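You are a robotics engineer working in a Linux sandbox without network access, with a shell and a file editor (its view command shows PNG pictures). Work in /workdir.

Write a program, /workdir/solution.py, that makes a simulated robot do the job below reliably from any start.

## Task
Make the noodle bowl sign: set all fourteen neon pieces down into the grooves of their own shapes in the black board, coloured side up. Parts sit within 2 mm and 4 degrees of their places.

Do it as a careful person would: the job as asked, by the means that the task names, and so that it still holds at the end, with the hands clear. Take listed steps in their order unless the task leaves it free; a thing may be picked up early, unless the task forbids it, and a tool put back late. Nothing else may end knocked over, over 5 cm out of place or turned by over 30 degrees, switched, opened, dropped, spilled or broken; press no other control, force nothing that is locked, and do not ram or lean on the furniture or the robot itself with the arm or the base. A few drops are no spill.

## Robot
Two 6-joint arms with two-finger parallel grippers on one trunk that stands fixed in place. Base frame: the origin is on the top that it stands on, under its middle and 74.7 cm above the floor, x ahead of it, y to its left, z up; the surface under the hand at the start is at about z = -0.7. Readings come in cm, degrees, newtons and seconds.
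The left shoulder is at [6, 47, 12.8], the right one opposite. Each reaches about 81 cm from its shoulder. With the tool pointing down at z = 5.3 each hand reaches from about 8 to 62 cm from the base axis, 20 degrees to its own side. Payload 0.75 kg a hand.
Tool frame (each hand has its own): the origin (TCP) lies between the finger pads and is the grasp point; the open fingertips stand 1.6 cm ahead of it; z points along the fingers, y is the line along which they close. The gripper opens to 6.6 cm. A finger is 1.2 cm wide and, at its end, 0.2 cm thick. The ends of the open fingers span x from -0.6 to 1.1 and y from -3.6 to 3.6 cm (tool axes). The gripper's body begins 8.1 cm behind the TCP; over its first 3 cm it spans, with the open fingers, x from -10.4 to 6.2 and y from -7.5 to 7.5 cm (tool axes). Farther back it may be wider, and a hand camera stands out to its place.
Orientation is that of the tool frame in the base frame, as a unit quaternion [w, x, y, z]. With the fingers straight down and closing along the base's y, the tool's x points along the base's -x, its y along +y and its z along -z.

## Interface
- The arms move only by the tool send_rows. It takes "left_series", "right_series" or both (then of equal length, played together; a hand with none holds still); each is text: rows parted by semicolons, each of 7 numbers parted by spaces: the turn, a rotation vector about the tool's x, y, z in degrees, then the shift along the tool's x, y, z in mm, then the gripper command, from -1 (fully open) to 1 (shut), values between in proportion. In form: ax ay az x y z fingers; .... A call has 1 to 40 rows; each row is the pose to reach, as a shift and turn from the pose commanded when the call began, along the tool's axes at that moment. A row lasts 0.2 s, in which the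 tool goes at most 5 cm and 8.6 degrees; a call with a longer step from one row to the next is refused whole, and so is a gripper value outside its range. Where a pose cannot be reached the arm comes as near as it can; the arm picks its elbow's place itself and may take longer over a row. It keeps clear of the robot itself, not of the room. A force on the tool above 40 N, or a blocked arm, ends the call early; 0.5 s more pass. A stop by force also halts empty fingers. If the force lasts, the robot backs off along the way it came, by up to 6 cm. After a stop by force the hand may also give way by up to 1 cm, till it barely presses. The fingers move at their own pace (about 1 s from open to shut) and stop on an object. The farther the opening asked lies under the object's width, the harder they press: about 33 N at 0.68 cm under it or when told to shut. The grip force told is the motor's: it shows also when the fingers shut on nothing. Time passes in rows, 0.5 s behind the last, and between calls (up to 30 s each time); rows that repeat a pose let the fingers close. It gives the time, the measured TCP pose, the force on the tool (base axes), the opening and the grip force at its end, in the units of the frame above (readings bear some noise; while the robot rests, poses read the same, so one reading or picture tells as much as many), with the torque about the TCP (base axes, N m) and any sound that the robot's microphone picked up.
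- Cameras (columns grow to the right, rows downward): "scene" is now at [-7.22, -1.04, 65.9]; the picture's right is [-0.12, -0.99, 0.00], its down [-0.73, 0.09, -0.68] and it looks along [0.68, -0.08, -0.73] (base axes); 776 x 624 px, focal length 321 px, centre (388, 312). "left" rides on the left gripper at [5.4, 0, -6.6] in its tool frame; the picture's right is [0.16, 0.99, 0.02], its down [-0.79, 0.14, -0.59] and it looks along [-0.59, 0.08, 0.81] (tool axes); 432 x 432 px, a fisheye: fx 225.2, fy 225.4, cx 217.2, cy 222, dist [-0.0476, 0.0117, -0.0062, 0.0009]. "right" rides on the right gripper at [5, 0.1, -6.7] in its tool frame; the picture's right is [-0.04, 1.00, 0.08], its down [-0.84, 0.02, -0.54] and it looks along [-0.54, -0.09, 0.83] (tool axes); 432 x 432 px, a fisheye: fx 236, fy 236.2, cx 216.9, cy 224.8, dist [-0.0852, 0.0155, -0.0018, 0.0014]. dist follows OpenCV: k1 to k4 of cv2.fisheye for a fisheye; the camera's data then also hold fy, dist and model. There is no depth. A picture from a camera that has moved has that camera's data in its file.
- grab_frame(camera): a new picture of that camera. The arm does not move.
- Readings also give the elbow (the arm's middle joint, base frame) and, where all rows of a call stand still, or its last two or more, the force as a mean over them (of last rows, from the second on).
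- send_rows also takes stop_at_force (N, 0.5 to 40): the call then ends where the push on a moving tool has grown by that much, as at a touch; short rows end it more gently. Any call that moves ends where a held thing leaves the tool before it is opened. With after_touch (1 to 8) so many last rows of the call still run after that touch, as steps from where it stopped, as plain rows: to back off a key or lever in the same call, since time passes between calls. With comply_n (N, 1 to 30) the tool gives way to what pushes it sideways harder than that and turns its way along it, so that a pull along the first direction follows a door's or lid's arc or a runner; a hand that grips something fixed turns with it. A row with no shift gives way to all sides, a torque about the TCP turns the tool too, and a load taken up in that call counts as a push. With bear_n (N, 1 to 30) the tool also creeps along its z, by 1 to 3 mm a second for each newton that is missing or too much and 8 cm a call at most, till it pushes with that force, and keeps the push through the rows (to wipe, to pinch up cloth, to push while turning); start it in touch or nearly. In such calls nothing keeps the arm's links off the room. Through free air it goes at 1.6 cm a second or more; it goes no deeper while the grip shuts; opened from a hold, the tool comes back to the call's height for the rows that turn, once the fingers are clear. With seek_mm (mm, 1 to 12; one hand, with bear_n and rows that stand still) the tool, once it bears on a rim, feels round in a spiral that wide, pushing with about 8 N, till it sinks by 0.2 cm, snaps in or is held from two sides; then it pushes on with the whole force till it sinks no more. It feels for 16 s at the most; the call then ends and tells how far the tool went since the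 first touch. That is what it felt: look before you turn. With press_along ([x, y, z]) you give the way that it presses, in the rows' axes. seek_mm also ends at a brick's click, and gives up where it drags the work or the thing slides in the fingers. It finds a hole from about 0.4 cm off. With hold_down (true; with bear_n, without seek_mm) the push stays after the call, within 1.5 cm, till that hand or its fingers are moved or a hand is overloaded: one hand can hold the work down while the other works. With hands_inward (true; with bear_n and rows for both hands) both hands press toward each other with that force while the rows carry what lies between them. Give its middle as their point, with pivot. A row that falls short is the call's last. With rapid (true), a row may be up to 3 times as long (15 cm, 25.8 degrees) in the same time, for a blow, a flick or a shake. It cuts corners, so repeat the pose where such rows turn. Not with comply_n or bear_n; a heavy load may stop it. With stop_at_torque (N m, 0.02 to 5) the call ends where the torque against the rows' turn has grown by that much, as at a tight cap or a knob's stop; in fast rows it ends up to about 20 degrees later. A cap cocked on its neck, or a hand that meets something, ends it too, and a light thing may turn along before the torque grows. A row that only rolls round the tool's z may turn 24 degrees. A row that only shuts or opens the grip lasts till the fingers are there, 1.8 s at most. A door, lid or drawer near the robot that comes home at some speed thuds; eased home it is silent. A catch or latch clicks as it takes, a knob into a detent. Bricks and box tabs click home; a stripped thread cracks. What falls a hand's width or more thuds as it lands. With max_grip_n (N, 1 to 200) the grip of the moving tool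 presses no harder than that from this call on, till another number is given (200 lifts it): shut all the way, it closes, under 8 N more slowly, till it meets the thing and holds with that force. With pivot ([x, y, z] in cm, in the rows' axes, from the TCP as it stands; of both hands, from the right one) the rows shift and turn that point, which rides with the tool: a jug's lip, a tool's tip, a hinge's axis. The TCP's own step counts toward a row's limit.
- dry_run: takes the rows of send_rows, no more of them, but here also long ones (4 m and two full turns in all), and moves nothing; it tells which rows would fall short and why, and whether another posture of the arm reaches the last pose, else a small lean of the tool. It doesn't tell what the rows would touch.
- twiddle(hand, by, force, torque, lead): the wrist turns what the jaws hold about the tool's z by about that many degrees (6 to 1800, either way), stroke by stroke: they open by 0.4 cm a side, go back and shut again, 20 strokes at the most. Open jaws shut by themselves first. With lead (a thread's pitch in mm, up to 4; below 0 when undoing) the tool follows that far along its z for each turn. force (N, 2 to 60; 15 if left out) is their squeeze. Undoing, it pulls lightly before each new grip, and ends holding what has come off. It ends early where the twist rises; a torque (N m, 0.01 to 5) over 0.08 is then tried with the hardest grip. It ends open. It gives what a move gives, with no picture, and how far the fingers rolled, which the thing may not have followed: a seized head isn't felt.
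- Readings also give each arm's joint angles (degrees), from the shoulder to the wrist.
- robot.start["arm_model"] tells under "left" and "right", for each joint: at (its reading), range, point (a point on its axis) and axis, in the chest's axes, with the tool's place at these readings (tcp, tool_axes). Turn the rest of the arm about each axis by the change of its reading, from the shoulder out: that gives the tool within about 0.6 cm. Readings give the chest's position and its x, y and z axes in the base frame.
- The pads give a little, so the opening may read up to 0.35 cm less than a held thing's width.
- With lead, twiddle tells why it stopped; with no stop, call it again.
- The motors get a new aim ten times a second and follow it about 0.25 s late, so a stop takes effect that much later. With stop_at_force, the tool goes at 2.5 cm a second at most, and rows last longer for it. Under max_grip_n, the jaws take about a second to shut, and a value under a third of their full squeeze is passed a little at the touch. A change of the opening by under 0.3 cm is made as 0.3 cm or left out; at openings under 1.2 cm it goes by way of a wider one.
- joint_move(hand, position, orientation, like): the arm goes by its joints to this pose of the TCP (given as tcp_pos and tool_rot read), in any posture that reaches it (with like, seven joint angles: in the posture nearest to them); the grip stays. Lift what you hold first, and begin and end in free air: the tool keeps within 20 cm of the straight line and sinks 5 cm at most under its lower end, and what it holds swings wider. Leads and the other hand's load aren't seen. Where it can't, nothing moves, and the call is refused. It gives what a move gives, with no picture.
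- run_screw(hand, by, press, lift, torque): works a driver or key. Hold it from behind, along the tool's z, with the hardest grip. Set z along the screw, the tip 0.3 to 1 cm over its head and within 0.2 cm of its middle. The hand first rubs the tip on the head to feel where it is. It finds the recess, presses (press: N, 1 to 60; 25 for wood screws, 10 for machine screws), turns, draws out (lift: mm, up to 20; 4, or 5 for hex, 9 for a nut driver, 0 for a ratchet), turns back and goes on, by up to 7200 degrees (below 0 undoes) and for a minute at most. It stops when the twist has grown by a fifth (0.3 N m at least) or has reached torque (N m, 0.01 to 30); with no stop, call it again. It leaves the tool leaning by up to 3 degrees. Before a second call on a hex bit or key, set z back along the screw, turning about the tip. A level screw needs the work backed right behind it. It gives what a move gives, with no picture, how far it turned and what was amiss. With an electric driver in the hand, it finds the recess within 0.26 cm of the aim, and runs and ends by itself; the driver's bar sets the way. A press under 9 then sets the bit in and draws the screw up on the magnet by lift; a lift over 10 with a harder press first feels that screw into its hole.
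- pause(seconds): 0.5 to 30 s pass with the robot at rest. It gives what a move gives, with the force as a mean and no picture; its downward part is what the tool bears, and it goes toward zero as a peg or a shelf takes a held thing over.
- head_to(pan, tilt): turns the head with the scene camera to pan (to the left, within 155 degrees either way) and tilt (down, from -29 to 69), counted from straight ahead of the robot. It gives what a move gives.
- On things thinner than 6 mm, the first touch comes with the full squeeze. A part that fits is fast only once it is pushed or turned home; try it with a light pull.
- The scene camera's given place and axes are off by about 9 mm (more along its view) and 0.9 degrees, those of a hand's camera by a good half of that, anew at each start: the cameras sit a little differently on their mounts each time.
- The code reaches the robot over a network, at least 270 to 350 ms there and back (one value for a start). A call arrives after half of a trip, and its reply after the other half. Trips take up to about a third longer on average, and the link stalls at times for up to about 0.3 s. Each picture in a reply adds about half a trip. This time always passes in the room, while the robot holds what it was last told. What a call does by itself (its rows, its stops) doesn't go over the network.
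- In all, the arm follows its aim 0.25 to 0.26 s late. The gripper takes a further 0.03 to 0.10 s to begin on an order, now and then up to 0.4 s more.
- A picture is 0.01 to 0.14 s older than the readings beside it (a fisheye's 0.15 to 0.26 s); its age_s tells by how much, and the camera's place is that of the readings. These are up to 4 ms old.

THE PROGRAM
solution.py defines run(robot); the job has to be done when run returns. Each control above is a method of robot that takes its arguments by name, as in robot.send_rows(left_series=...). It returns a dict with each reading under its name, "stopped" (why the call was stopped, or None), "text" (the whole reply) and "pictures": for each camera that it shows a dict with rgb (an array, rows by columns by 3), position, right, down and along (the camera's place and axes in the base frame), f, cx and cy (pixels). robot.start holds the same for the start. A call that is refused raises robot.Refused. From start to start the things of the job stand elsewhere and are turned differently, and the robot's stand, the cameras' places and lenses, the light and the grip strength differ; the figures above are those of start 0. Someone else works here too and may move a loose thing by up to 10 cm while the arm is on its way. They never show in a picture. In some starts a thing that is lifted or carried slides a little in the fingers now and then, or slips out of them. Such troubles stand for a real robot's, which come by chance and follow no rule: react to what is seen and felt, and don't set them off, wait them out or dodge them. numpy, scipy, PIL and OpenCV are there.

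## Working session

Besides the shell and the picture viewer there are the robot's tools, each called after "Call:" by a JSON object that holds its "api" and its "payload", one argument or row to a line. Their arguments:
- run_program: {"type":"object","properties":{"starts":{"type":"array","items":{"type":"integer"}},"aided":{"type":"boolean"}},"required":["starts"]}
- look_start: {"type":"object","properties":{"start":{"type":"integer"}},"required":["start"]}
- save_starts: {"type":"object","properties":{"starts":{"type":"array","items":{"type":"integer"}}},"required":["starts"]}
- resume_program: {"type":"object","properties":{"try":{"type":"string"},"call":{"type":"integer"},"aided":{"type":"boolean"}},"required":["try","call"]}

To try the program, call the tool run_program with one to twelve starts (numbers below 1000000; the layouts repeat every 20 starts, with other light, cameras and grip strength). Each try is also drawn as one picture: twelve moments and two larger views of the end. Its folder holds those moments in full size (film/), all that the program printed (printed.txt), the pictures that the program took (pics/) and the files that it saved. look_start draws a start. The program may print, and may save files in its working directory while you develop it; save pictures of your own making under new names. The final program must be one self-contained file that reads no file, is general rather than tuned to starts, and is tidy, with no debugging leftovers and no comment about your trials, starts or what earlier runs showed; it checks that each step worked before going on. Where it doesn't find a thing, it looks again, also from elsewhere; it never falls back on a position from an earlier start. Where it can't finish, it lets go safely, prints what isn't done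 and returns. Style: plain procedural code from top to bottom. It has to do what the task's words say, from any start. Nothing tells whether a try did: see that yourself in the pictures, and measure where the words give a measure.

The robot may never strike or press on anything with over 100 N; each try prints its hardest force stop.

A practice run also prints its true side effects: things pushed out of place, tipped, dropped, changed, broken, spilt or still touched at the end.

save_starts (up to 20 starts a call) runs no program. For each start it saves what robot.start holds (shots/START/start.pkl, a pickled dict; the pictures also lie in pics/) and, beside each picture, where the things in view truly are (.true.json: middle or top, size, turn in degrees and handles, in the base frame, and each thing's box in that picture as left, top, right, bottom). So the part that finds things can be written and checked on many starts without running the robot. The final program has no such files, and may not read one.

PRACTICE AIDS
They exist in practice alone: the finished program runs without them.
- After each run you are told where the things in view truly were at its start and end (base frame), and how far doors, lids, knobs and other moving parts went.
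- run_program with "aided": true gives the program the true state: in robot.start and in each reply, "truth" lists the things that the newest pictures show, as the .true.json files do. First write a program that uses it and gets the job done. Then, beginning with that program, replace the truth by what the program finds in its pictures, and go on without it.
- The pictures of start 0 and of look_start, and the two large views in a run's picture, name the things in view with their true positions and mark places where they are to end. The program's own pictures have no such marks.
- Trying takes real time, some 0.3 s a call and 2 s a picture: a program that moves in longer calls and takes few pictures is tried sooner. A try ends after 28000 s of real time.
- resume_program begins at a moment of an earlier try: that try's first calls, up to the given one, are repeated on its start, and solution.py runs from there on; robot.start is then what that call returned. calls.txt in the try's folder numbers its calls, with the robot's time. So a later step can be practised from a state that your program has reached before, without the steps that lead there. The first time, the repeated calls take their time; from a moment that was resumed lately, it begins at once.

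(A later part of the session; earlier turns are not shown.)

```bash
cd /workdir && ls && wc -l src/*.py && cat mk.sh && cat src/a_geometry.py src/b_vision.py
```

```text
__pycache__
an1.py
an2.py
an3.py
an4.py
an5.py
an6.py
an_bias.py
an_col.py
an_depth.py
an_j.py
an_keep.py
an_map.py
an_nat.py
an_prof.py
an_slide.py
avg.py
ba.pkl
ba.py
calls.py
dev.py
devtail.py
drops.py
ed.py
ends.py
ev.py
exp_head.py
lib0.py
lint.py
mk.sh
mkpairs.py
mkresume.py
mkresume2.py
mkset.py
moved.py
pairs
pics
poses.pkl
runs
sets
sh2.py
shots
show.py
solution.py
src
src_v1
src_v2
src_v3
src_v4
src_v5
start0
t_any.py
t_any2.py
t_board.py
t_cal.py
t_col.py
t_conf.py
t_end.py
t_end2.py
t_find.py
t_held.py
t_lie.py
t_lie2.py
t_lie3.py
t_pair.py
t_pair2.py
t_pair3.py
t_pc.py
t_plan.py
t_refind.py
t_sc.py
t_sc2.py
t_search.py
t_var.py
t_w2.py
t_wave.py
t_wedge.py
t_white.py
tr.py
v
views0.pkl
x_drop.py
x_map.py
x_resume.py
x_stand.py
x_tmp.py
  268 src/a_geometry.py
  218 src/b_vision.py
  165 src/c_pieces.py
  302 src/d_arm.py
  195 src/e_plan.py
  254 src/f_look.py
  245 src/g_job.py
 1647 total
#!/bin/bash
cd /workdir
if [ "$1" = final ]; then cat src/*.py | grep -v '#dev$' > solution.py; else cat src/*.py devtail.py $1 > solution.py; fi
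python3 -m py_compile solution.py && wc -l solution.py
"""Set the fourteen neon pieces of the noodle bowl sign into their grooves.

Lengths are in cm and angles in radians. Unless told otherwise, poses are 4x4 matrices in the board's frame:
its origin is the middle of the board's top and z points up. The grooves serve as the pattern on which the
arms and cameras are calibrated, so that every later reading and picture can be given in that frame.
"""
from itertools import product

import cv2
import numpy as np
from scipy.optimize import least_squares
from scipy.spatial import Delaunay, cKDTree
from scipy.spatial.transform import Rotation

DEG = np.pi / 180
inv = np.linalg.inv
norm = np.linalg.norm

# ---------------------------------------------------------------- the sign's design, at scale 1

BOARD_HALF = np.array([19.0, 16.0])
BOARD_THICKNESS = 1.2
GROOVE_DEPTH = 0.6
GROOVE_PLAY = 0.06
HALF_WIDTH = 0.6
PIECE_HEIGHT = 1.92
CORE_HEIGHT = 1.35
TRAY_FLOOR = 0.4
# The coloured part of a piece's cross-section, as (across, up); a pale strip lies below it.
PROFILE = np.array([(0.6, 0.52), (0.6, 1.41), (0.53, 1.63), (0.3, 1.85), (0.0, 1.92),
                    (-0.3, 1.85), (-0.53, 1.63), (-0.6, 1.41), (-0.6, 0.52)])


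def oval(a, b, degrees, middle=(0, 0)):
    return [(middle[0] + a * np.cos(d * DEG), middle[1] + b * np.sin(d * DEG)) for d in degrees]


def bar(length):
    return [[(-length / 2, 0), (length / 2, 0)]]


# kind: (colour, whether a half turn leaves it the same, centre lines)
KINDS = {
    "bowl arc": ("red", False, [oval(9.2, 7.5, np.linspace(184, 356, 9), (0, 5))]),
    "rim bar": ("red", True, bar(20)),
    "foot bar": ("red", True, bar(7.5)),
    "long bar": ("green", True, bar(27)),
    "chopstick": ("yellow", True, bar(12.5)),
    "zigzag": ("blue", False, [[(-4.4, 0.5), (-2.2, -0.5), (0, 0.5), (2.2, -0.5), (4.4, 0.5)]]),
    "steam wave": ("white", True, [[(0, -3.4), (-0.693, -2.267), (-0.693, -1.133),
                                    (0.693, 1.133), (0.693, 2.267), (0, 3.4)]]),
    "letter P": ("pink", False, [[(-1.5, -4.3), (-1.5, 2.9)],
                                 [(-1.5, 2.3)] + oval(1.7, 1.7, (90, 45, 0, -45, -90), (1, 0.6)) + [(-1.5, -1.1)]]),
    "letter H": ("pink", True, [[(-2, -3.6), (-2, 3.6)], [(2, -3.6), (2, 3.6)], [(-2, 0), (2, 0)]]),
    "letter O": ("pink", False, [oval(2.2, 2.9, range(0, 361, 36)), [(1.9, 1.6), (3.4, 2.1), (3.8, 3.6)]]),
    "accent hook": ("orange", False, [[(-1.4, 0.4), (-0.3, 1.0), (0.7, 0.4), (0.6, -0.6), (-0.3, -1.5)]]),
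}
# Narrow pieces can fall on their side: (turn in degrees that lays that side along x, height of the middle then).
SIDES = {"rim bar": (0, 0.6), "foot bar": (0, 0.6), "long bar": (0, 0.6), "chopstick": (0, 0.6),
         "zigzag": (0, 1.16), "steam wave": (101, 1.09)}
# A bar that topples in a groove stays wedged there, rolled by so many degrees, till a pinch straightens it.
WEDGED = 55
# (kind, x, y, turn in degrees) of each groove
GROOVES = [
    ("bowl arc", -7, -8.1, 0), ("rim bar", -7, -0.6, 0), ("foot bar", -7, -13.8, 0), ("long bar", 8, 0, 90),
    ("chopstick", -1.6, 8.6, 68), ("chopstick", 1.8, 7.8, 63), ("zigzag", -7, -5, 0),
    ("steam wave", -15.5, 7.5, 0), ("steam wave", -11.5, 9.8, 0), ("steam wave", -7.5, 7.5, 0),
    ("letter P", 13.5, 11.5, 0), ("letter H", 13.9, 1.8, 0), ("letter O", 13.7, -11.2, 0),
    ("accent hook", 13.6, -4.8, 0),
]

# ---------------------------------------------------------------- poses


def pose(rotation=None, position=(0, 0, 0)):
    result = np.eye(4)
    if rotation is not None:
        result[:3, :3] = rotation
    result[:3, 3] = position
    return result


def spin(axis, angle):
    """Rotation matrices about the x (0), y (1) or z (2) axis, for one angle or an array of them."""
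    angle = np.asarray(angle, float)
    i, j = (axis + 1) % 3, (axis + 2) % 3
    result = np.zeros(angle.shape + (3, 3))
    result[..., axis, axis] = 1
    result[..., i, i] = result[..., j, j] = np.cos(angle)
    result[..., j, i] = np.sin(angle)
    result[..., i, j] = -np.sin(angle)
    return result


def flat(x, y, z, yaw=0.0):
    return pose(spin(2, yaw), (x, y, z))


def yaw_of(where):
    return np.arctan2(where[1, 0], where[0, 0])


def lean_of(where):
    return np.arccos(np.clip(where[2, 2], -1, 1))


def raised(where, height):
    return flat(0, 0, height) @ where


def swung(where, pivot, turn):
    """A pose turned about a point by a rotation vector."""
    return from_six([*pivot, *turn]) @ inv(pose(position=pivot)) @ where


def from_six(six):
    return pose(Rotation.from_rotvec(six[3:]).as_matrix(), six[:3])


def to_six(where):
    return np.concatenate([where[..., :3, 3], Rotation.from_matrix(where[..., :3, :3]).as_rotvec()], -1)


def apply(where, points):
    return np.asarray(points, float) @ where[:3, :3].T + where[:3, 3]


def nearest_turn(angle, near):
    """The angle, changed by whole turns so as to lie within half a turn of another."""
    return (angle - near + np.pi) % (2 * np.pi) - np.pi + near


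def unit(vectors):
    return vectors / (norm(vectors, axis=-1, keepdims=True) + 1e-12)


def at_height(points, z):
    points = np.asarray(points, float)
    return np.concatenate([points[..., :2], np.broadcast_to(z, points.shape[:-1])[..., None]], -1)

# ---------------------------------------------------------------- models of the pieces and the board


def mitre(line):
    """A centre line's nodes, its segments' directions, the sideways offset per unit width at each node,
    and whether it is a closed ring."""
    nodes = at_height(line, 0)
    closed = norm(nodes[0] - nodes[-1]) < 1e-6
    along = unit(np.diff(nodes, axis=0))
    left = np.cross([0, 0, 1], along)
    before = np.vstack([left[-1 if closed else 0], left])
    after = np.vstack([left, left[0 if closed else -1]])
    return nodes, along, (before + after) / (1 + (before * after).sum(1))[:, None], closed


def spread(a, b, step, margin=0.0):
    """Points about a step apart between a and b, keeping a margin from both."""
    length = norm(b - a)
    margin = min(margin, length / 2)
    count = max(1, round((length - 2 * margin) / step))
    return a + np.outer(margin + (np.arange(count) + 0.5) / count * (length - 2 * margin), (b - a) / length)


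def split_blocks(rings):
    """Short convex blocks that fill the space between successive cross-sections."""
    blocks = []
    for a, b in zip(rings, rings[1:]):
        cuts = np.linspace(a, b, 2 + int(norm(b[0] - a[0]) / 1.5))
        blocks += [np.vstack(pair) for pair in zip(cuts, cuts[1:])]
    return blocks


def sample_tube(line, profile):
    """Samples of a profile swept along a centre line: edges (point, direction, both faces' normals), blocks,
    spine and the outline of the sole."""
    edges, spine, sole = [], [], []
    slope, count = np.roll(profile, -1, axis=0) - profile, len(profile)
    nodes, along, offset, closed = mitre(line)
    rings = at_height(nodes[:, None] + offset[:, None] * profile[None, :, :1], profile[:, 1])
    faces = unit(at_height(np.cross([0, 0, 1], along)[:, None] * slope[None, :, 1:], -slope[:, 0]))
    bands = [faces[-1] if closed else np.tile(-along[0], (count, 1)), *faces, np.tile(along[-1], (count, 1))]
    for k in range(count):
        for i in range(len(along)):
            edges += [(point, along[i], faces[i, k - 1], faces[i, k])
                      for point in spread(rings[i, k], rings[i + 1, k], 0.22, 0.04)]
        for i in range(len(nodes) - closed):
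            a, b = rings[i, k], rings[i, (k + 1) % count]
            edges += [(point, unit(b - a), bands[i][k], bands[i + 1][k]) for point in spread(a, b, 0.14, 0.03)]
    for i in range(len(along)):
        spine += list(spread(nodes[i], nodes[i + 1], 0.25))
        corners = at_height([rings[i, 0], rings[i + 1, 0], rings[i + 1, -1], rings[i, -1]], 0)
        for a, b in zip(corners, np.roll(corners, -1, axis=0)):
            sole += [a, *spread(a, b, 0.3)]
    return edges, split_blocks(rings), spine, sole


def build_shape(kind, scale, roll=0):
    """The model of a piece that stands upright, or has rolled to its right by so many degrees."""
    colour, half_turn, lines = KINDS[kind]
    profile, posture, side = PROFILE * scale, np.eye(4), np.sign(roll)
    if colour == "white":
        profile[[0, -1], 1] = 0
    elif side:
        # The strip hides the underside of the coloured part.
        profile[[0, -1], 1] = GROOVE_DEPTH * scale
        profile = profile[:-2] if side > 0 else profile[2:]
    if side:
        turn, height = SIDES[kind]
        posture = pose(spin(0, roll * DEG), (0, 0, height * scale)) @ flat(0, 0, -CORE_HEIGHT * scale, turn * DEG)
    tubes = [sample_tube(np.multiply(line, scale), profile) for line in lines]
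    edges, blocks, spine, sole = (np.concatenate(part) for part in zip(*tubes))
    edges = np.hstack([apply(posture, edges[:, :1]), edges[:, 1:] @ posture[:3, :3].T])
    core = apply(posture, at_height(spine, CORE_HEIGHT * scale))
    if side:
        sole = at_height(apply(posture, np.vstack([sole, at_height(sole, PIECE_HEIGHT * scale)])), 0)
    # Lower edges lie in shade and count for less; on a white piece in its groove they do not show at all.
    upper = edges[:, 0, 2] > core[cKDTree(core).query(edges[:, 0])[1], 2] - 0.15
    trust = np.where(upper, 1, 0 if colour == "white" and not side else 0.4)
    return {"kind": kind, "colour": colour, "scale": scale, "roll": roll, "side": side,
            "half_turn": half_turn and not side, "straight": bool(side) or sum(map(len, lines)) == 2,
            "edges": edges[trust > 0], "trust": trust[trust > 0], "blocks": apply(posture, blocks),
            "core": core, "spine": at_height(core, 0), "sole": sole,
            "strip": core + np.multiply((0, side * (CORE_HEIGHT - 0.22), HALF_WIDTH), scale),
            "radius": norm(sole, axis=1).max(), "span": np.ptp(core, axis=0)[:2]}


def within(quads, points):
    """Which points lie in any of these anticlockwise quadrilaterals."""
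    result = np.zeros(len(points), bool)
    for quad in quads:
        side = np.roll(quad, -1, axis=0) - quad
        to = points[:, None, :2] - quad[:, :2]
        result |= (side[:, 0] * to[..., 1] - side[:, 1] * to[..., 0] >= -1e-9).all(1)
    return result


def build_board(scale):
    """Samples (point, direction) of the grooves' walls and the board's rim, each with its dark side to the right."""
    quads, edges, owners = [], [], []
    for index, (kind, x, y, turn) in enumerate(GROOVES):
        for line in KINDS[kind][2]:
            nodes, along, offset, closed = mitre(apply(flat(x, y, 0, turn * DEG), at_height(line, 0)))
            if not closed:
                nodes[0] -= GROOVE_PLAY * along[0]
                nodes[-1] += GROOVE_PLAY * along[-1]
            left, right = (nodes + side * (HALF_WIDTH + GROOVE_PLAY) * offset for side in (1, -1))
            for i in range(len(along)):
                quads.append([right[i], right[i + 1], left[i + 1], left[i]])
                for a, b in zip(quads[-1], np.roll(quads[-1], -1, axis=0)):
                    edges += [(point, unit(b - a)) for point in spread(a, b, 0.3, 0.1)]
        owners += [index] * (len(edges) - len(owners))
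    corners = at_height(BOARD_HALF * [(-1, 1), (1, 1), (1, -1), (-1, -1)], 0)
    for a, b in zip(corners, np.roll(corners, -1, axis=0)):
        edges += [(point, unit(b - a)) for point in spread(a, b, 0.8, 0.5)]
    owners += [-1] * (len(edges) - len(owners))
    quads, edges = np.array(quads), np.array(edges)
    beyond = edges[:, 0] + 0.05 * np.cross(edges[:, 1], [0, 0, 1])
    real = ~within(quads, beyond + 0.12 * edges[:, 1]) & ~within(quads, beyond - 0.12 * edges[:, 1])
    blocks = [block for quad in quads for block in split_blocks([quad[[0, 3]], quad[[1, 2]]])]
    return {"scale": scale, "quads": quads * scale, "blocks": np.array(blocks) * scale,
            "points": edges[real, 0] * scale, "along": edges[real, 1], "owner": np.array(owners)[real]}


def seat_of(index, scale):
    """The pose of a piece that lies in this groove."""
    _, x, y, turn = GROOVES[index]
    return flat(x * scale, y * scale, -GROOVE_DEPTH * scale, turn * DEG)

# ---------------------------------------------------------------- pictures


def make_view(picture):
    """A picture made ready for measuring; "told" is the camera's pose as the robot gives it."""
    axes = np.array([picture["right"], picture["down"], picture["along"]], float).T
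    told = pose(Rotation.from_matrix(axes).as_matrix(), picture["position"])
    rgb = cv2.GaussianBlur(np.asarray(picture["rgb"], np.float32), (0, 0), 0.7)
    free = np.zeros(rgb.shape[:2], np.uint8)
    free[3:-3, 3:-3] = 1
    if picture.get("dist") is not None:
        rows, columns = np.indices(free.shape)
        free[np.hypot(columns - picture["cx"], rows - picture["cy"]) > 0.512 * len(free)] = 0
    return {"rgb": rgb, "grey": rgb.mean(2), "free": free, "told": told, "pose": told, "dist": picture.get("dist"),
            "focal": np.array([picture["f"], picture.get("fy", picture["f"])]),
            "centre": np.array([picture["cx"], picture["cy"]]), "maps": {}}


def project(view, points):
    """Pixels of points given in the camera's own frame."""
    across, depth = points[..., :2], points[..., 2:]
    if view["dist"] is None:
        return view["centre"] + view["focal"] * across / np.maximum(depth, 1.0)
    radius = norm(across, axis=-1, keepdims=True) + 1e-9
    angle = np.arctan2(radius, depth)
    square = np.minimum(angle, 1.3) ** 2
    k1, k2, k3, k4 = view["dist"]
    bent = angle * (1 + square * (k1 + square * (k2 + square * (k3 + square * k4))))
    return view["centre"] + view["focal"] * across / radius * bent


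def pixels_of(view, points):
    return project(view, apply(inv(view["pose"]), points))


def sample(image, pixels, how=cv2.INTER_LINEAR):
    """The image's values at an array of pixels; zero outside the image."""
    grid = np.asarray(pixels, np.float32)
    if grid.size == 0:
        return np.zeros(grid.shape[:-1] + image.shape[2:], image.dtype)
    values = cv2.remap(image, grid.reshape(len(grid), -1, 2), None, how)
    return values.reshape(grid.shape[:-1] + image.shape[2:])


def is_set(mask, pixels):
    return sample(mask, pixels, cv2.INTER_NEAREST) > 0


def fill_hulls(size, groups):
    mask = np.zeros(size, np.uint8)
    for group in np.round(np.clip(groups, -5000, 5000) * 8).astype(np.int32):
        cv2.fillConvexPoly(mask, cv2.convexHull(group), 1, shift=3)
    return mask


def grow(mask, pixels):
    return cv2.dilate(mask, cv2.getStructuringElement(cv2.MORPH_ELLIPSE, (2 * pixels + 1, 2 * pixels + 1)))


def silhouette(view, blocks, where):
    return fill_hulls(view["free"].shape, pixels_of(view, apply(where, blocks)))


def without(view, things, margin=3):
    """The same view with these (blocks, pose) pairs blanked out."""
    hidden = np.zeros_like(view["free"])
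    for blocks, where in things:
        hidden |= silhouette(view, blocks, where)
    return dict(view, free=view["free"] & (1 - grow(hidden, margin)))


def plan_pixels(view, low, high, z, step):
    """The pixel of each cell of a level grid; x runs along its columns and y along its rows."""
    grid = np.stack(np.meshgrid(np.arange(low[0], high[0], step), np.arange(low[1], high[1], step)), -1)
    return pixels_of(view, at_height(grid, z))

# ---------------------------------------------------------------- fitting outlines to pictures


def project_edges(view, where, points, along, outward):
    """Pixels and outward picture normals of edge samples, and how far they move along those normals
    per cm of the samples' own movement."""
    to_camera = inv(view["pose"]) @ where
    local = apply(to_camera, points)
    pixels = project(view, local)
    slopes = np.stack([project(view, local + 0.01 * axis) - pixels for axis in to_camera[:3, :3].T], -1) / 0.01
    normals = unit(np.einsum("nij,nj->ni", slopes, along)[:, ::-1] * [1, -1])
    gain = np.einsum("ni,nij->nj", normals, slopes)
    sign = np.sign((gain * outward).sum(1))[:, None]
    return pixels, normals * sign, gain * sign


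def cross_cuts(image, pixels, normals, reach):
    """The image along each normal in half-pixel steps, to 2.5 pixels beyond the reach."""
    steps = np.arange(-reach - 2.5, reach + 2.6, 0.5)
    return sample(image, pixels[:, None] + normals[:, None] * steps[:, None], cv2.INTER_CUBIC)


def locate_steps(slope, merit, reach, least):
    """Offset of the most telling peak of the slope in each cut; NaN where none reaches the least merit."""
    steps = np.arange(-reach, reach + 0.1, 0.5)
    before, here, after = slope[:, :-2], slope[:, 1:-1], slope[:, 2:]
    merit = merit[:, 1:-1] * ((here >= before) & (here >= after))
    best = np.arange(len(slope)), (merit * (1 - 0.6 * (steps / reach) ** 2)).argmax(1)
    bend = np.minimum(before[best] - 2 * here[best] + after[best], -1e-6)
    return np.where(merit[best] > least, steps[best[1]] + 0.25 * (before[best] - after[best]) / bend, np.nan)


def fit_pose(start, measure, sigma, reaches, pivot=(0, 0, 0)):
    """Move a model from its start pose till its edges lie on those that measure(pose, reach) lists.

    sigma is the expected shift and turn about the pivot, in the model's own axes."""
    where, about = start, pose(position=pivot)
    prior = np.diag(1 / np.square(sigma))
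    for reach in reaches:
        points, gain, offsets = (np.concatenate(part) for part in zip(*measure(where, reach)))
        seen = np.isfinite(offsets)
        rows, found = np.hstack([gain, np.cross(points - pivot, gain)])[seen], offsets[seen]
        so_far = to_six(inv(start @ about) @ where @ about)
        step = np.zeros(6)
        for width in np.linspace(0.6, 0.2, 4) * reach:
            weights = 1 / (1 + ((found - rows @ step) / width) ** 2) ** 2 / (0.5 * reach) ** 2
            certainty = (rows.T * weights) @ rows
            step = np.linalg.solve(certainty + prior, rows.T @ (weights * found) - prior @ so_far)
        where = where @ about @ from_six(step) @ inv(about)
    hits = int((abs(found - rows @ step) < 0.4 * reach).sum())
    return {"pose": where, "count": len(offsets), "hits": hits, "share": hits / max(len(offsets), 1),
            "doubt": np.sqrt(np.diag(inv(certainty + prior))), "moved": so_far + step,  #dev
            "certainty": certainty}

# ---------------------------------------------------------------- the board in pictures


def visible_board_edges(board, camera):
    """The borders of the pale groove floors from this camera position: a near wall's top or a far wall's foot."""
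    points, along, rim = board["points"], board["along"], board["owner"] < 0
    outward = np.cross(along, [0, 0, 1])
    depth = GROOVE_DEPTH * board["scale"]
    far = ((camera - points) * outward).sum(1) < 0
    shift = (camera - points) * depth / camera[2] * np.where(far, 1, -1)[:, None]
    seen = np.where(rim, ~far, within(board["quads"], points - 0.35 * outward + shift))
    return at_height(points, -depth * far)[seen], along[seen], outward[seen]


def measure_board(view, edges, where, reach):
    points, along, outward = edges
    pixels, normals, gain = project_edges(view, where, points, along, outward)
    usable = is_set(view["free"], pixels) & ((gain * outward).sum(1) > (2 if view["dist"] is None else 4))
    cuts = cross_cuts(view["grey"], pixels[usable], normals[usable], reach)
    drop = cuts[:, 3:-5] - cuts[:, 5:-3]
    return points[usable], gain[usable], locate_steps(drop, drop, reach, 3.5)


def fit_camera(view, board, sigma, reaches):
    """The fit of the board's edges in a view, with the camera pose that it implies."""
    edges = visible_board_edges(board, view["pose"][:3, 3])
    fit = fit_pose(np.eye(4), lambda where, reach: [measure_board(view, edges, where, reach)],
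                   np.repeat(sigma, 3), reaches, view["pose"][:3, 3])
    fit["camera"] = inv(fit["pose"]) @ view["pose"]
    return fit


def match_board(view, low, high, yaws, scales, empty=True):
    """Where the groove pattern best matches the view, laid out flat at z = 0: (score, pose, scale), best first."""
    step = 0.4
    pixels = plan_pixels(view, low, high, -0.3 if empty else 0.3, step)
    pale = np.log(sample(view["rgb"].min(2) if empty else view["grey"], pixels) + 25)
    ridges = np.minimum(cv2.morphologyEx(pale, cv2.MORPH_TOPHAT, np.ones((7, 7), np.uint8)), 0.5)
    ridges = cv2.GaussianBlur(ridges * is_set(view["free"], pixels), (0, 0), 1.0)
    quads, half, matches = build_board(1.0)["quads"], 66, []
    for scale in scales:
        for yaw in yaws:
            drawn = apply(flat(0, 0, 0, yaw), quads * scale)[..., :2] / step + half
            pattern = fill_hulls((2 * half + 1, 2 * half + 1), drawn).astype(np.float32)
            pattern -= cv2.GaussianBlur(pattern, (0, 0), 4)
            _, score, _, cell = cv2.minMaxLoc(cv2.matchTemplate(ridges, pattern / norm(pattern), cv2.TM_CCORR))
            matches.append((score, flat(*(low + (np.array(cell) + half) * step), 0, yaw), scale))
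    return sorted(matches, key=lambda match: -match[0])


def settle_camera(view, board, camera):
    """The fit of a camera from a rough pose, or None if the board's edges do not bear it out."""
    wide = (5, 4, 3) if view["dist"] is None else (14, 14, 12, 10, 8, 6)
    for reaches in (wide, wide[-2:] + (3, 2, 2)):
        fit = fit_camera(dict(view, pose=camera), board, (3, 8 * DEG), reaches)
        camera = fit["camera"]
    return fit if fit["hits"] > 150 and fit["share"] > 0.6 else None


def find_board(view):
    """The scene camera's fit over the board, at scale 1, or None."""
    matches = match_board(view, np.array([-5, -55]), (90, 55), np.arange(0, 360, 4) * DEG, (0.92, 1.0, 1.08))
    for _, where, scale in matches[:4]:
        camera = inv(where) @ view["told"]
        fit = settle_camera(view, build_board(1.0), pose(camera[:3, :3], camera[:3, 3] / scale))
        if fit:
            return fit
    return None


def find_hand_camera(view, board):
    """The fit of a hand camera whose pose may be many degrees off, or None."""
    fit = settle_camera(view, board, view["pose"])
    leans = sorted(((a, b) for a in (0, -5, 5) for b in (0, -5, 5)), key=norm)
    while not fit and leans:
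        lean = Rotation.from_rotvec([*leans.pop(0), 0], degrees=True).as_matrix()
        camera = pose(lean @ view["pose"][:3, :3], view["pose"][:3, 3])
        matches = match_board(dict(view, pose=camera), np.array([-33, -33]), (33, 33),
                              np.arange(-10, 11, 2.5) * DEG, [board["scale"]])
        fit = settle_camera(view, board, inv(matches[0][1]) @ camera)
    return fit


def groove_colour(view, board):
    """The colour of the grey groove floors, which gives a camera's colour cast."""
    pixels = pixels_of(view, at_height(board["blocks"].mean(1), -0.3))
    return np.median(sample(view["rgb"], pixels[is_set(view["free"], pixels)]), axis=0)
```

```bash
cd /workdir && cat src/c_pieces.py
```

```text
# ---------------------------------------------------------------- the pieces in pictures

# colour: (hue, its tolerance, least saturation)
COLOURS = {"red": (4, 19, 0.32), "orange": (25, 18, 0.32), "yellow": (55, 22, 0.28),
           "green": (135, 45, 0.2), "blue": (220, 30, 0.28), "pink": (-47, 46, 0.15)}


def ramp(values, middle, width):
    return np.clip((values - middle) / width + 0.5, 0, 1)


def balance(rgb, white):
    """Pixels freed of the camera's colour cast, so that the groove floors read 1 and burnt-out spots stay white."""
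    return np.stack([np.interp(rgb[..., k], (0, min(white[k], 245), 255), (0, 1, 280 / white.min()))
                     for k in range(3)], -1).astype(np.float32)


def likeness(balanced, colour):
    """How well white-balanced pixels could be of this colour in some light, from 0 to 1."""
    hue, saturation, value = cv2.split(cv2.cvtColor(np.maximum(balanced, 1e-3), cv2.COLOR_RGB2HSV))
    if colour == "white":
        return ramp(saturation, 0.25, -0.1) * ramp(value, 0.4, 0.2)
    middle, tolerance, palest = COLOURS[colour]
    return (ramp(abs((hue - middle + 180) % 360 - 180), tolerance, -8) * ramp(saturation, palest, 0.12)
            * ramp(value, 0.18, 0.1))


def purity(balanced, colour):
    """What sets a piece off from its surroundings, whatever the light: its depth of colour, or its whiteness."""
    if colour == "white":
        return 0.5 * np.log(np.maximum(balanced.min(-1), 0) + 0.1)
    tint = balanced @ np.cos((COLOURS[colour][0] - np.array([0, 120, 240], np.float32)) * DEG)
    return tint / (balanced.max(-1) + 0.2)


def measure_piece(view, shape, where, reach):
    points, along, face, other = shape["edges"].transpose(1, 0, 2)
    sight = (inv(where) @ view["pose"])[:3, 3] - points
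    outline = (sight * face).sum(1) * (sight * other).sum(1) < 0
    pixels, normals, gain = project_edges(view, where, points[outline], along[outline], (face + other)[outline])
    usable = is_set(view["free"], pixels) & ~is_set(silhouette(view, shape["blocks"], where), pixels + 2.5 * normals)
    if not usable.any():
        return np.zeros((0, 3)), np.zeros((0, 3)), np.zeros(0)
    cuts = cross_cuts(view["rgb"], pixels[usable], normals[usable], reach)
    balanced = balance(cuts, view["white"])
    pure, like = purity(balanced, shape["colour"]), likeness(balanced, shape["colour"])
    change = (cuts[:, 3:-5] - cuts[:, 5:-3]) / view["white"]
    if shape["colour"] == "white":
        slope = change[..., 2]
    else:
        slope, pure = change.std(2), pure * (0.6 + 0.4 * like)
    merit = (pure[:, 2:-6] - pure[:, 6:-2]) * np.maximum(like[:, :-8], like[:, 2:-6])
    trust = shape["trust"][outline][usable]
    return points[outline][usable], gain[usable] * trust[:, None], locate_steps(slope, merit, reach, 0.025) * trust


def fit_piece(views, shape, start, sigma, reaches, pivot=(0, 0, 1)):
    """A single close view sees the ends of a long bar at too flat an angle to place it lengthwise."""
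    if len(views) == 1 and shape["straight"] and shape["radius"] > 8:
        sigma = (0.05, *sigma[1:])
    return fit_pose(start, lambda where, reach: [measure_piece(view, shape, where, reach) for view in views],
                    sigma, reaches, pivot)


def colour_map(view, colour):
    """For every pixel, how much it looks like a narrow thing of this colour."""
    if colour not in view["maps"]:
        balanced = balance(view["rgb"], view["white"])
        size = 2 * int(1.3 * view["focal"][0] / max(view["pose"][2, 3] - 1, 6)) + 1
        ridges = cv2.morphologyEx(purity(balanced, colour), cv2.MORPH_TOPHAT, np.ones((size, size), np.uint8))
        view["maps"][colour] = likeness(balanced, colour) * ramp(ridges, 0.14, 0.18)
    return view["maps"][colour]


def judge(view, shape, where):
    """How much of a piece at this pose is in view, and how much of that shows its colour."""
    pixels = pixels_of(view, apply(where, shape["core"]))
    seen = is_set(view["free"], pixels)
    if not seen.any():
        return 0.0, 0.0
    return seen.mean(), (sample(colour_map(view, shape["colour"]), pixels[seen]) > 0.3).mean()


def shows_strip(view, shape, where):
    """Whether the pale strip along the sole of a fallen piece is there."""
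    pixels = pixels_of(view, apply(where, shape["strip"]))
    bright = balance(sample(view["rgb"], pixels), view["white"]).min(-1) > 0.75
    seen = is_set(view["free"], pixels)
    return (seen & bright & (sample(colour_map(view, "white"), pixels) > 0.3)).sum() > 0.75 * seen.sum()


def ending_of(views, shape, where):
    """For a coloured bar: 1 if it is seen to stop at both ends, -1 if it runs on past one, 0 if one is hidden."""
    if not shape["straight"] or shape["colour"] == "white":
        return 1
    ends = shape["core"][[0, -1], None]
    beyond = apply(where, ends + np.sign(ends) * np.outer(np.arange(0.5, 2.6, 0.25), (1, 0, 0)))
    stops = runs = np.zeros(2, bool)
    for view in views:
        pixels = pixels_of(view, beyond)
        outside = ~is_set(grow(silhouette(view, shape["blocks"], where), 2), pixels)
        telling = outside & (outside.cumsum(1) <= 3) & is_set(view["free"], pixels)
        coloured = sample(colour_map(view, shape["colour"]), pixels) > 0.3
        there, own = (purity(balance(sample(view["rgb"], spots), view["white"]), shape["colour"])
                      for spots in (pixels, pixels_of(view, apply(where, shape["core"]))))
        stops = stops | (telling & ~coloured).any(1)
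        runs = runs | ((telling & coloured & (there > 0.8 * np.median(own))).sum(1) == 3)
    return np.where(stops, 1, -1 * runs).min()


def on_board(points, scale, margin=0.0):
    return (abs(np.asarray(points)[..., :2]) < BOARD_HALF * scale - margin).all(-1)


def level_at(points, scale):
    """The height at which loose pieces rest: the board's top or a tray's floor."""
    return np.where(on_board(points, scale), 0, TRAY_FLOOR - BOARD_THICKNESS * scale)


def match_piece(view, shape):
    """Likely resting poses of a piece below the camera, best first."""
    step, scale, (x, y, height) = 0.3, shape["scale"], view["pose"][:3, 3]
    half = int(shape["radius"] / step) + 5
    ticks = np.arange(-1.1 * height, 1.1 * height, step)
    grid = np.stack(np.meshgrid(x + ticks, y + ticks), -1)
    pixels = pixels_of(view, at_height(grid, level_at(grid, scale) + shape["core"][:, 2].mean()))
    like = sample(colour_map(view, shape["colour"]), pixels)
    evidence = ((like - 0.3) * is_set(view["free"], pixels)).astype(np.float32)
    evidence = cv2.copyMakeBorder(evidence, half, half, half, half, cv2.BORDER_CONSTANT)
    full_turn, matches = np.pi * (1 if shape["half_turn"] else 2), []
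    for yaw in np.arange(0, full_turn, min(0.6 / shape["radius"], 10 * DEG)):
        drawn = apply(flat(0, 0, 0, yaw), shape["blocks"])[..., :2] / step + half
        body = fill_hulls((2 * half + 1, 2 * half + 1), drawn)
        pattern = (1.5 * body - 0.5 * grow(body, 3)).astype(np.float32) / body.sum()
        _, score, _, cell = cv2.minMaxLoc(cv2.matchTemplate(evidence, pattern.astype(np.float32), cv2.TM_CCORR))
        spot = grid[cell[1], cell[0]]
        matches.append((score, flat(*spot, level_at(spot, scale), yaw)))
    return [where for score, where in sorted(matches, key=lambda match: -match[0])[:4] if score > 0.25]


def confirm_piece(views, shape, where):
    """The fit of a resting piece near this pose, or None if the pictures do not bear it out.

    Only a pair of views can tell its height and lean, and a narrow piece's roll does not show at all."""
    rise, leans = (0.6, np.where(shape["span"][::-1] > 1.7, 8, 0.5)) if len(views) > 1 else (0.1, np.full(2, 0.5))
    fit = fit_piece(views, shape, where, (0.6, 0.6, rise, *leans * DEG, 8 * DEG), (14, 10, 8, 6, 4, 3, 2, 2))
    fit["seen"], filled = np.mean([judge(view, shape, fit["pose"]) for view in views], axis=0)
    fit["ending"], fit["shape"] = ending_of(views, shape, fit["pose"]), shape
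    striped = abs(shape["roll"]) == 90 and shape["colour"] != "white"
    fit["merit"] = fit["share"] + 0.12 * striped - 0.1 * (shape["roll"] == WEDGED)
    sunk = GROOVE_DEPTH * (not shape["side"]) if on_board(where[:3, 3], shape["scale"], 1) else BOARD_THICKNESS
    fit["filled"] = filled; LAST[:] = [fit]  #dev
    shows = fit["seen"] > 0.4 and filled > 0.75 and fit["share"] > 0.62 and fit["ending"] >= 0
    if striped and not all(shows_strip(view, shape, fit["pose"]) for view in views):
        return None
    return fit if shows and fit["pose"][2, 3] > -sunk * shape["scale"] - 0.5 else None


def confirm_any(views, shapes, shape, where):
    """Like confirm_piece, but what looks straight from above may be any such of the shapes, either way round."""
    guesses = [(other, where @ flat(0, 0, 0, turn)) for other in shapes if other["straight"]
               for turn in ((0, np.pi) if other["side"] else (0,))]
    fits = [confirm_piece(views, *guess) for guess in (guesses if shape["straight"] else [(shape, where)])]
    return max(filter(None, fits), key=lambda fit: fit["merit"], default=None)
```

```bash
cd /workdir && cat src/f_look.py
```

```text
# ---------------------------------------------------------------- getting to know the work

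# Views of the board for calibration: (ahead, toward the arm's own side, height, wrist twist, tilt, roll).
CALIBRATION_VIEWS = [(-3, 6, 18, 0, 0, 0), (-10, -6, 13, 50, 15, 10), (6, 10, 11, 100, -15, -10),
                     (-9, 12, 15, 150, 25, 0), (2, -4, 9, 140, 10, -12), (-8, 2, 8, 40, 0, 0),
                     (0, 19, 18, -20, -12, 0), (4, -2, 12, -70, -10, 12), (-10, 8, 10, -115, 0, -12),
                     (5, 3, 13, -155, 28, 5)]
# Rounds of views to search for pieces, first beside the board: (ahead, toward the arm's own side, wrist twist).
SEARCH_ROUNDS = [[(-6, 34, 0), (7, 34, 0)], [(0, 32, 80), (6, 8, 0), (-10, 8, 0)],
                 [(0, 46, 60), (18, 24, 0), (-20, 20, -60), (0, 20, -80)]]


def beside_board(job, arm, ahead, aside, height):
    """A point given from the board's middle, as the robot faces."""
    return at_height(job["base"][:3, :3] @ (ahead, -aside * arm["side"], 0), height)


def facing_pose(arm, position, twist, tilt=0.0):
    """A downward tool pose; at a twist of zero its camera looks away from the shoulder."""
    inward = toward_shoulder(arm, position)
    return pointing_down(position, np.arctan2(inward[1], inward[0]) + twist, tilt)


def make_way(job, arm):
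    """Park the other arm, or both if none is named."""
    for other in job["arms"]:
        if other is arm:
            other["parked"] = False
        elif not other["parked"]:
            spot = apply(other["base"], (30, -58 * other["side"], 22))
            other["parked"] = any(travel(other, facing_pose(other, spot, -other["side"] * other["joints"][5]))
                                  for _ in range(3))


def locate_board(job):
    """Find the board with the scene camera; its size is a first guess, from the table's height."""
    for pan, tilt in ((0, 52), (12, 58), (-12, 46)):
        job["robot"].head_to(pan=pan, tilt=tilt)
        view = make_view(job["robot"].grab_frame(camera="scene")["pictures"]["scene"])
        fit = find_board(view)
        if fit:
            job["scale"] = np.clip((view["told"][2, 3] - 0.8) / fit["camera"][2, 3], 0.88, 1.12)
            for holder in (job, *job["arms"]):
                holder["base"] = pose(fit["camera"][:3, :3], fit["camera"][:3, 3] * job["scale"]) @ inv(view["told"])
            return True
    return False


def calibrate(job, arm):
    """Fit this arm's model to views of the board from all sides."""
    make_way(job, arm)
    for ahead, aside, height, twist, tilt, roll in CALIBRATION_VIEWS:
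        spot = beside_board(job, arm, ahead, aside, height)
        travel(arm, facing_pose(arm, spot, twist * DEG, tilt * DEG) @ pose(spin(0, roll * DEG)))
        view, board = hand_view(arm), build_board(job["scale"])
        fit = find_hand_camera(view, board)
        note("cal", fit and (fit["hits"], round(fit["share"], 2)))  #dev
        if fit:
            if arm["white"] is None:
                arm["white"] = groove_colour(dict(view, pose=fit["camera"]), board)
            note_sighting(arm, view, fit, job["scale"])
            job["scale"] = solve_models(job["arms"], job["scale"], 0.02)
    return len(arm["sightings"]) > 5

# ---------------------------------------------------------------- keeping track of the board and the pieces


def blank_out(view, pieces, margin=2):
    return without(view, [(piece["shape"]["blocks"], piece["pose"]) for piece in pieces], margin)


def fit_sign(job, views, doubt=0.25):
    """The fit of the sign as far as it is built: the board's rim, its empty grooves and its seated pieces."""
    known = others_of(job, None)
    boards = [(blank_out(view, known, 7), visible_board_edges(job["board"], view["pose"][:3, 3])) for view in views]
    seated = [(blank_out(view, others_of(job, piece)), piece) for view in views for piece in known
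              if piece["groove"] is not None and is_below([view], piece, 1.6)]

    def measure(where, reach):
        parts = [measure_board(view, edges, where, reach) for view, edges in boards]
        for view, piece in seated:
            points, gain, offsets = measure_piece(view, piece["shape"], where @ piece["pose"], reach)
            parts.append((apply(piece["pose"], points[::2]), gain[::2] @ piece["pose"][:3, :3].T, offsets[::2]))
        return parts

    return fit_pose(np.eye(4), measure, (doubt, doubt, 0.1, 0.2 * DEG, 0.2 * DEG, 4 * doubt * DEG),
                    (12, 10, 8, 6, 5, 4), at_height(views[0]["pose"][:3, 3], 0))


def shift_frame(job, slide):
    """The board has slid: give all that does not lie on it in its new frame."""
    back = inv(flat(*slide[:2, 3], 0, yaw_of(slide)))
    for holder in (job, *job["arms"]):
        holder["base"] = back @ holder["base"]
    for piece in others_of(job, None):
        if not on_board(piece["pose"][:3, 3], job["scale"]):
            piece["pose"] = back @ piece["pose"]


def track_board(job, views):
    """The board lies loose, so follow it in every view of it. False if it is plainly not where it was."""
    fit = fit_sign(job, views)
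    note("track", fit["hits"], round(fit["share"], 2), fit["moved"] * [10, 10, 10, 57, 57, 57])  #dev
    if fit["hits"] > 80 and fit["share"] > 0.6:
        shift_frame(job, fit["pose"])
        for view in views:
            view["pose"] = inv(fit["pose"]) @ view["pose"]
    job["astray"] = fit["count"] > 80 and fit["share"] < 0.5
    return not job["astray"]


def recover_board(job):
    """Find the board anew from high above, after it has been moved."""
    for arm in sorted(job["arms"], key=lambda arm: arm["parked"]):
        make_way(job, arm)
        travel(arm, facing_pose(arm, beside_board(job, arm, -4, 6, 22), 0))
        view = hand_view(arm)
        for _, where, _ in match_board(view, np.array([-40, -40]), (40, 40), np.arange(-30, 31, 3) * DEG,
                                       [job["scale"]], empty=False)[:3]:
            fit = fit_sign(job, [dict(view, pose=inv(where) @ view["pose"])], 1.0)
            if fit["hits"] > 200 and fit["share"] > 0.75:
                shift_frame(job, where @ fit["pose"])
                return


def is_below(views, piece, slant):
    """Whether one of the cameras looks down on a piece, at most this far aside for each cm of its height."""
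    return any(norm((piece["pose"] - view["pose"])[:2, 3]) < slant * view["pose"][2, 3] for view in views)


def seat_under(job, piece, where):
    """(groove, seat) if a piece at this pose lies all the way down in a groove, else (None, None)."""
    ridge = at_height(piece["shape"]["spine"], 1.4 * job["scale"])
    for groove, seat in seats_for(job, piece):
        off = apply(where, ridge) - apply(seat, ridge)
        if norm(off, axis=1).max() < 2: note("  off", piece["shape"]["kind"], groove, 10 * np.array([norm(off[:, :2], axis=1).max(), off[:, 2].min(), off[:, 2].max()]), round(lean_of(where) / DEG))  #dev
        if norm(off[:, :2], axis=1).max() < 0.3 and off[:, 2].max() < 0.4:
            return groove, seat
    return None, None


def record_piece(job, piece, fit):
    """Note how a piece was seen to lie; a slight lean is put down to the measuring."""
    piece["shape"], where = fit["shape"], fit["pose"]
    groove, seat = seat_under(job, piece, where)
    if lean_of(where) < 6 * DEG and np.ptp(apply(where, piece["shape"]["spine"])[:, 2]) < 0.3:
        where = flat(*apply(where, (0, 0, 1.4)) - (0, 0, 1.4), yaw_of(where))
    piece.update(pose=where if groove is None else seat, groove=groove, checked=True, doubted=False)
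    piece.setdefault("home", soles_of([piece]))


def find_piece(job, piece, views):
    """The best fit of a piece anywhere in a pair of views, even across known pieces, or None.

    An empty groove is not taken for a white piece, nor the end of a half hidden rim bar for the foot bar."""
    shapes, clear = piece["shapes"], [blank_out(view, others_of(job, piece)) for view in views]
    white, short = shapes[0]["colour"] == "white", shapes[0]["kind"] == "foot bar"
    searched = without(clear[0], [(job["board"]["blocks"], np.eye(4))], 1) if white else clear[0]
    for shape in shapes[:1 if shapes[0]["straight"] else 2]:
        sure = []
        for fit in filter(None, (confirm_any(clear, shapes, shape, where) for where in match_piece(searched, shape))):
            whole = np.mean([judge(view, fit["shape"], fit["pose"]) for view in views], axis=0).min() > 0.75
            if whole and fit["share"] > 0.7 and (fit["ending"] > 0 or not short):
                sure.append(fit)
        if sure:
            return max(sure, key=lambda fit: fit["merit"] * fit["seen"])
    return None


def update_piece(job, piece, views, aimed):
    """Measure a piece anew if it should show in this pair of views; search them for it if it is not there.

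    Views that were not aimed at it can only bear out what is known, or cast doubt on it."""
    shape, where, fit = piece["shape"], piece["pose"], None
    if where is not None:
        if min(judge(view, shape, where)[0] for view in views) < 0.6 or not is_below(views, piece, 0.9):
            return
        clear = [blank_out(view, others_of(job, piece)) for view in views]
        fit = confirm_any(clear, piece["shapes"], shape, where)
        there = max(judge(view, shape, where)[1] for view in clear) > 0.75 and ending_of(clear, shape, where) >= 0
        keep("piece", clear, piece, fit or LAST[0])  #dev
        if aimed: note("aimed")  #dev
        if not fit: note("UNCONFIRMED", shape["kind"], piece["groove"], aimed, there, np.array([LAST[0][k] for k in ("seen", "filled", "ending")]), round(LAST[0]["share"], 2), round(LAST[0]["pose"][2, 3], 1))  #dev
        if not aimed and (there or piece["groove"] is not None):
            same = fit and fit["shape"] is shape and seat_under(job, piece, fit["pose"])[0] == piece["groove"]
            piece["doubted"] |= not same
            piece["checked"] |= not piece["doubted"]
            return
    old = fit  #dev
    fit = fit or find_piece(job, piece, views)
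    if fit and not old: note("found", shape["kind"], fit["shape"]["side"], round(fit["share"], 2), fit["pose"][:3, 3], round(lean_of(fit["pose"]) / DEG)); keep("found", views, piece, fit)  #dev
    if fit:
        record_piece(job, piece, fit)
    elif not aimed:
        piece.update(pose=None, groove=None)


def view_pair(arm, tool):
    """This tool pose swung to either side about the spot below it, and leaning as far as the arm's reach needs."""
    spot = at_height(tool[:3, 3], 0)
    pair = np.array([swung(tool, spot, way * 14 * DEG * unit(at_height(tool[:3, 0], 0))) for way in (-1, 1)])
    axis = np.cross((0, 0, 1), toward_shoulder(arm, spot))
    pairs = np.array([swung(pair, spot, lean * DEG * axis) for lean in sorted(range(-30, 41, 2), key=abs)])
    return pairs[np.minimum(slack_of(joints_for(arm, pairs) * (1, 1, 1, 1, 1, 0)).min(1), 0).argmax()]


def look(job, arm, tool, wanted=None):
    """Take a picture from either side of this tool pose and bring all that they show up to date."""
    make_way(job, arm)
    views = []
    for side in view_pair(arm, tool):
        if not travel(arm, side):
            return
        views.append(hand_view(arm))
    if on_board(tool[:3, 3], job["scale"]) and not track_board(job, views):
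        return
    keep("look", views, None, None)  #dev
    for piece in sorted(job["pieces"], key=lambda piece: piece is not wanted):
        update_piece(job, piece, views, piece is wanted)


def pose_over(arm, piece, height):
    """A downward tool pose over the middle of a piece, turned along its length."""
    spot = at_height(apply(piece["pose"], piece["shape"]["spine"].mean(0)), height)
    inward = toward_shoulder(arm, spot)
    twist = yaw_of(piece["pose"]) + piece["shape"]["span"].argmax() * np.pi / 2 - np.arctan2(inward[1], inward[0])
    return facing_pose(arm, spot, (twist + np.pi / 2) % np.pi - np.pi / 2, 10 * DEG)


def examine(job, piece, arm, tool):
    """Look at a piece from above, first with the tool turned like this one, then from higher up.
    Tells whether it was seen; if not, it counts as missing."""
    radius = piece["shape"]["radius"]
    near = pointing_down(pose_over(arm, piece, 6 + radius)[:3, 3], np.arctan2(tool[0, 1], -tool[1, 1]),
                         np.arctan2(tool[2, 0], -tool[2, 2]))
    piece["checked"] = False
    for spot in (near, pose_over(arm, piece, 15 + radius / 2)):
        look(job, arm, spot, piece)
        if piece["checked"]:
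            return True
    note("LOST", piece["shape"]["kind"])  #dev
    piece.update(pose=None, groove=None)
    return False


def search(job):
    """Look over the trays, the board and around them, till no piece is missing."""
    for spots in SEARCH_ROUNDS:
        for arm in sorted(job["arms"], key=lambda arm: arm["parked"]):
            for ahead, aside, twist in spots:
                if len(others_of(job, None)) == len(GROOVES):
                    return
                look(job, arm, facing_pose(arm, beside_board(job, arm, ahead, aside, 20), twist * DEG, 8 * DEG))
```

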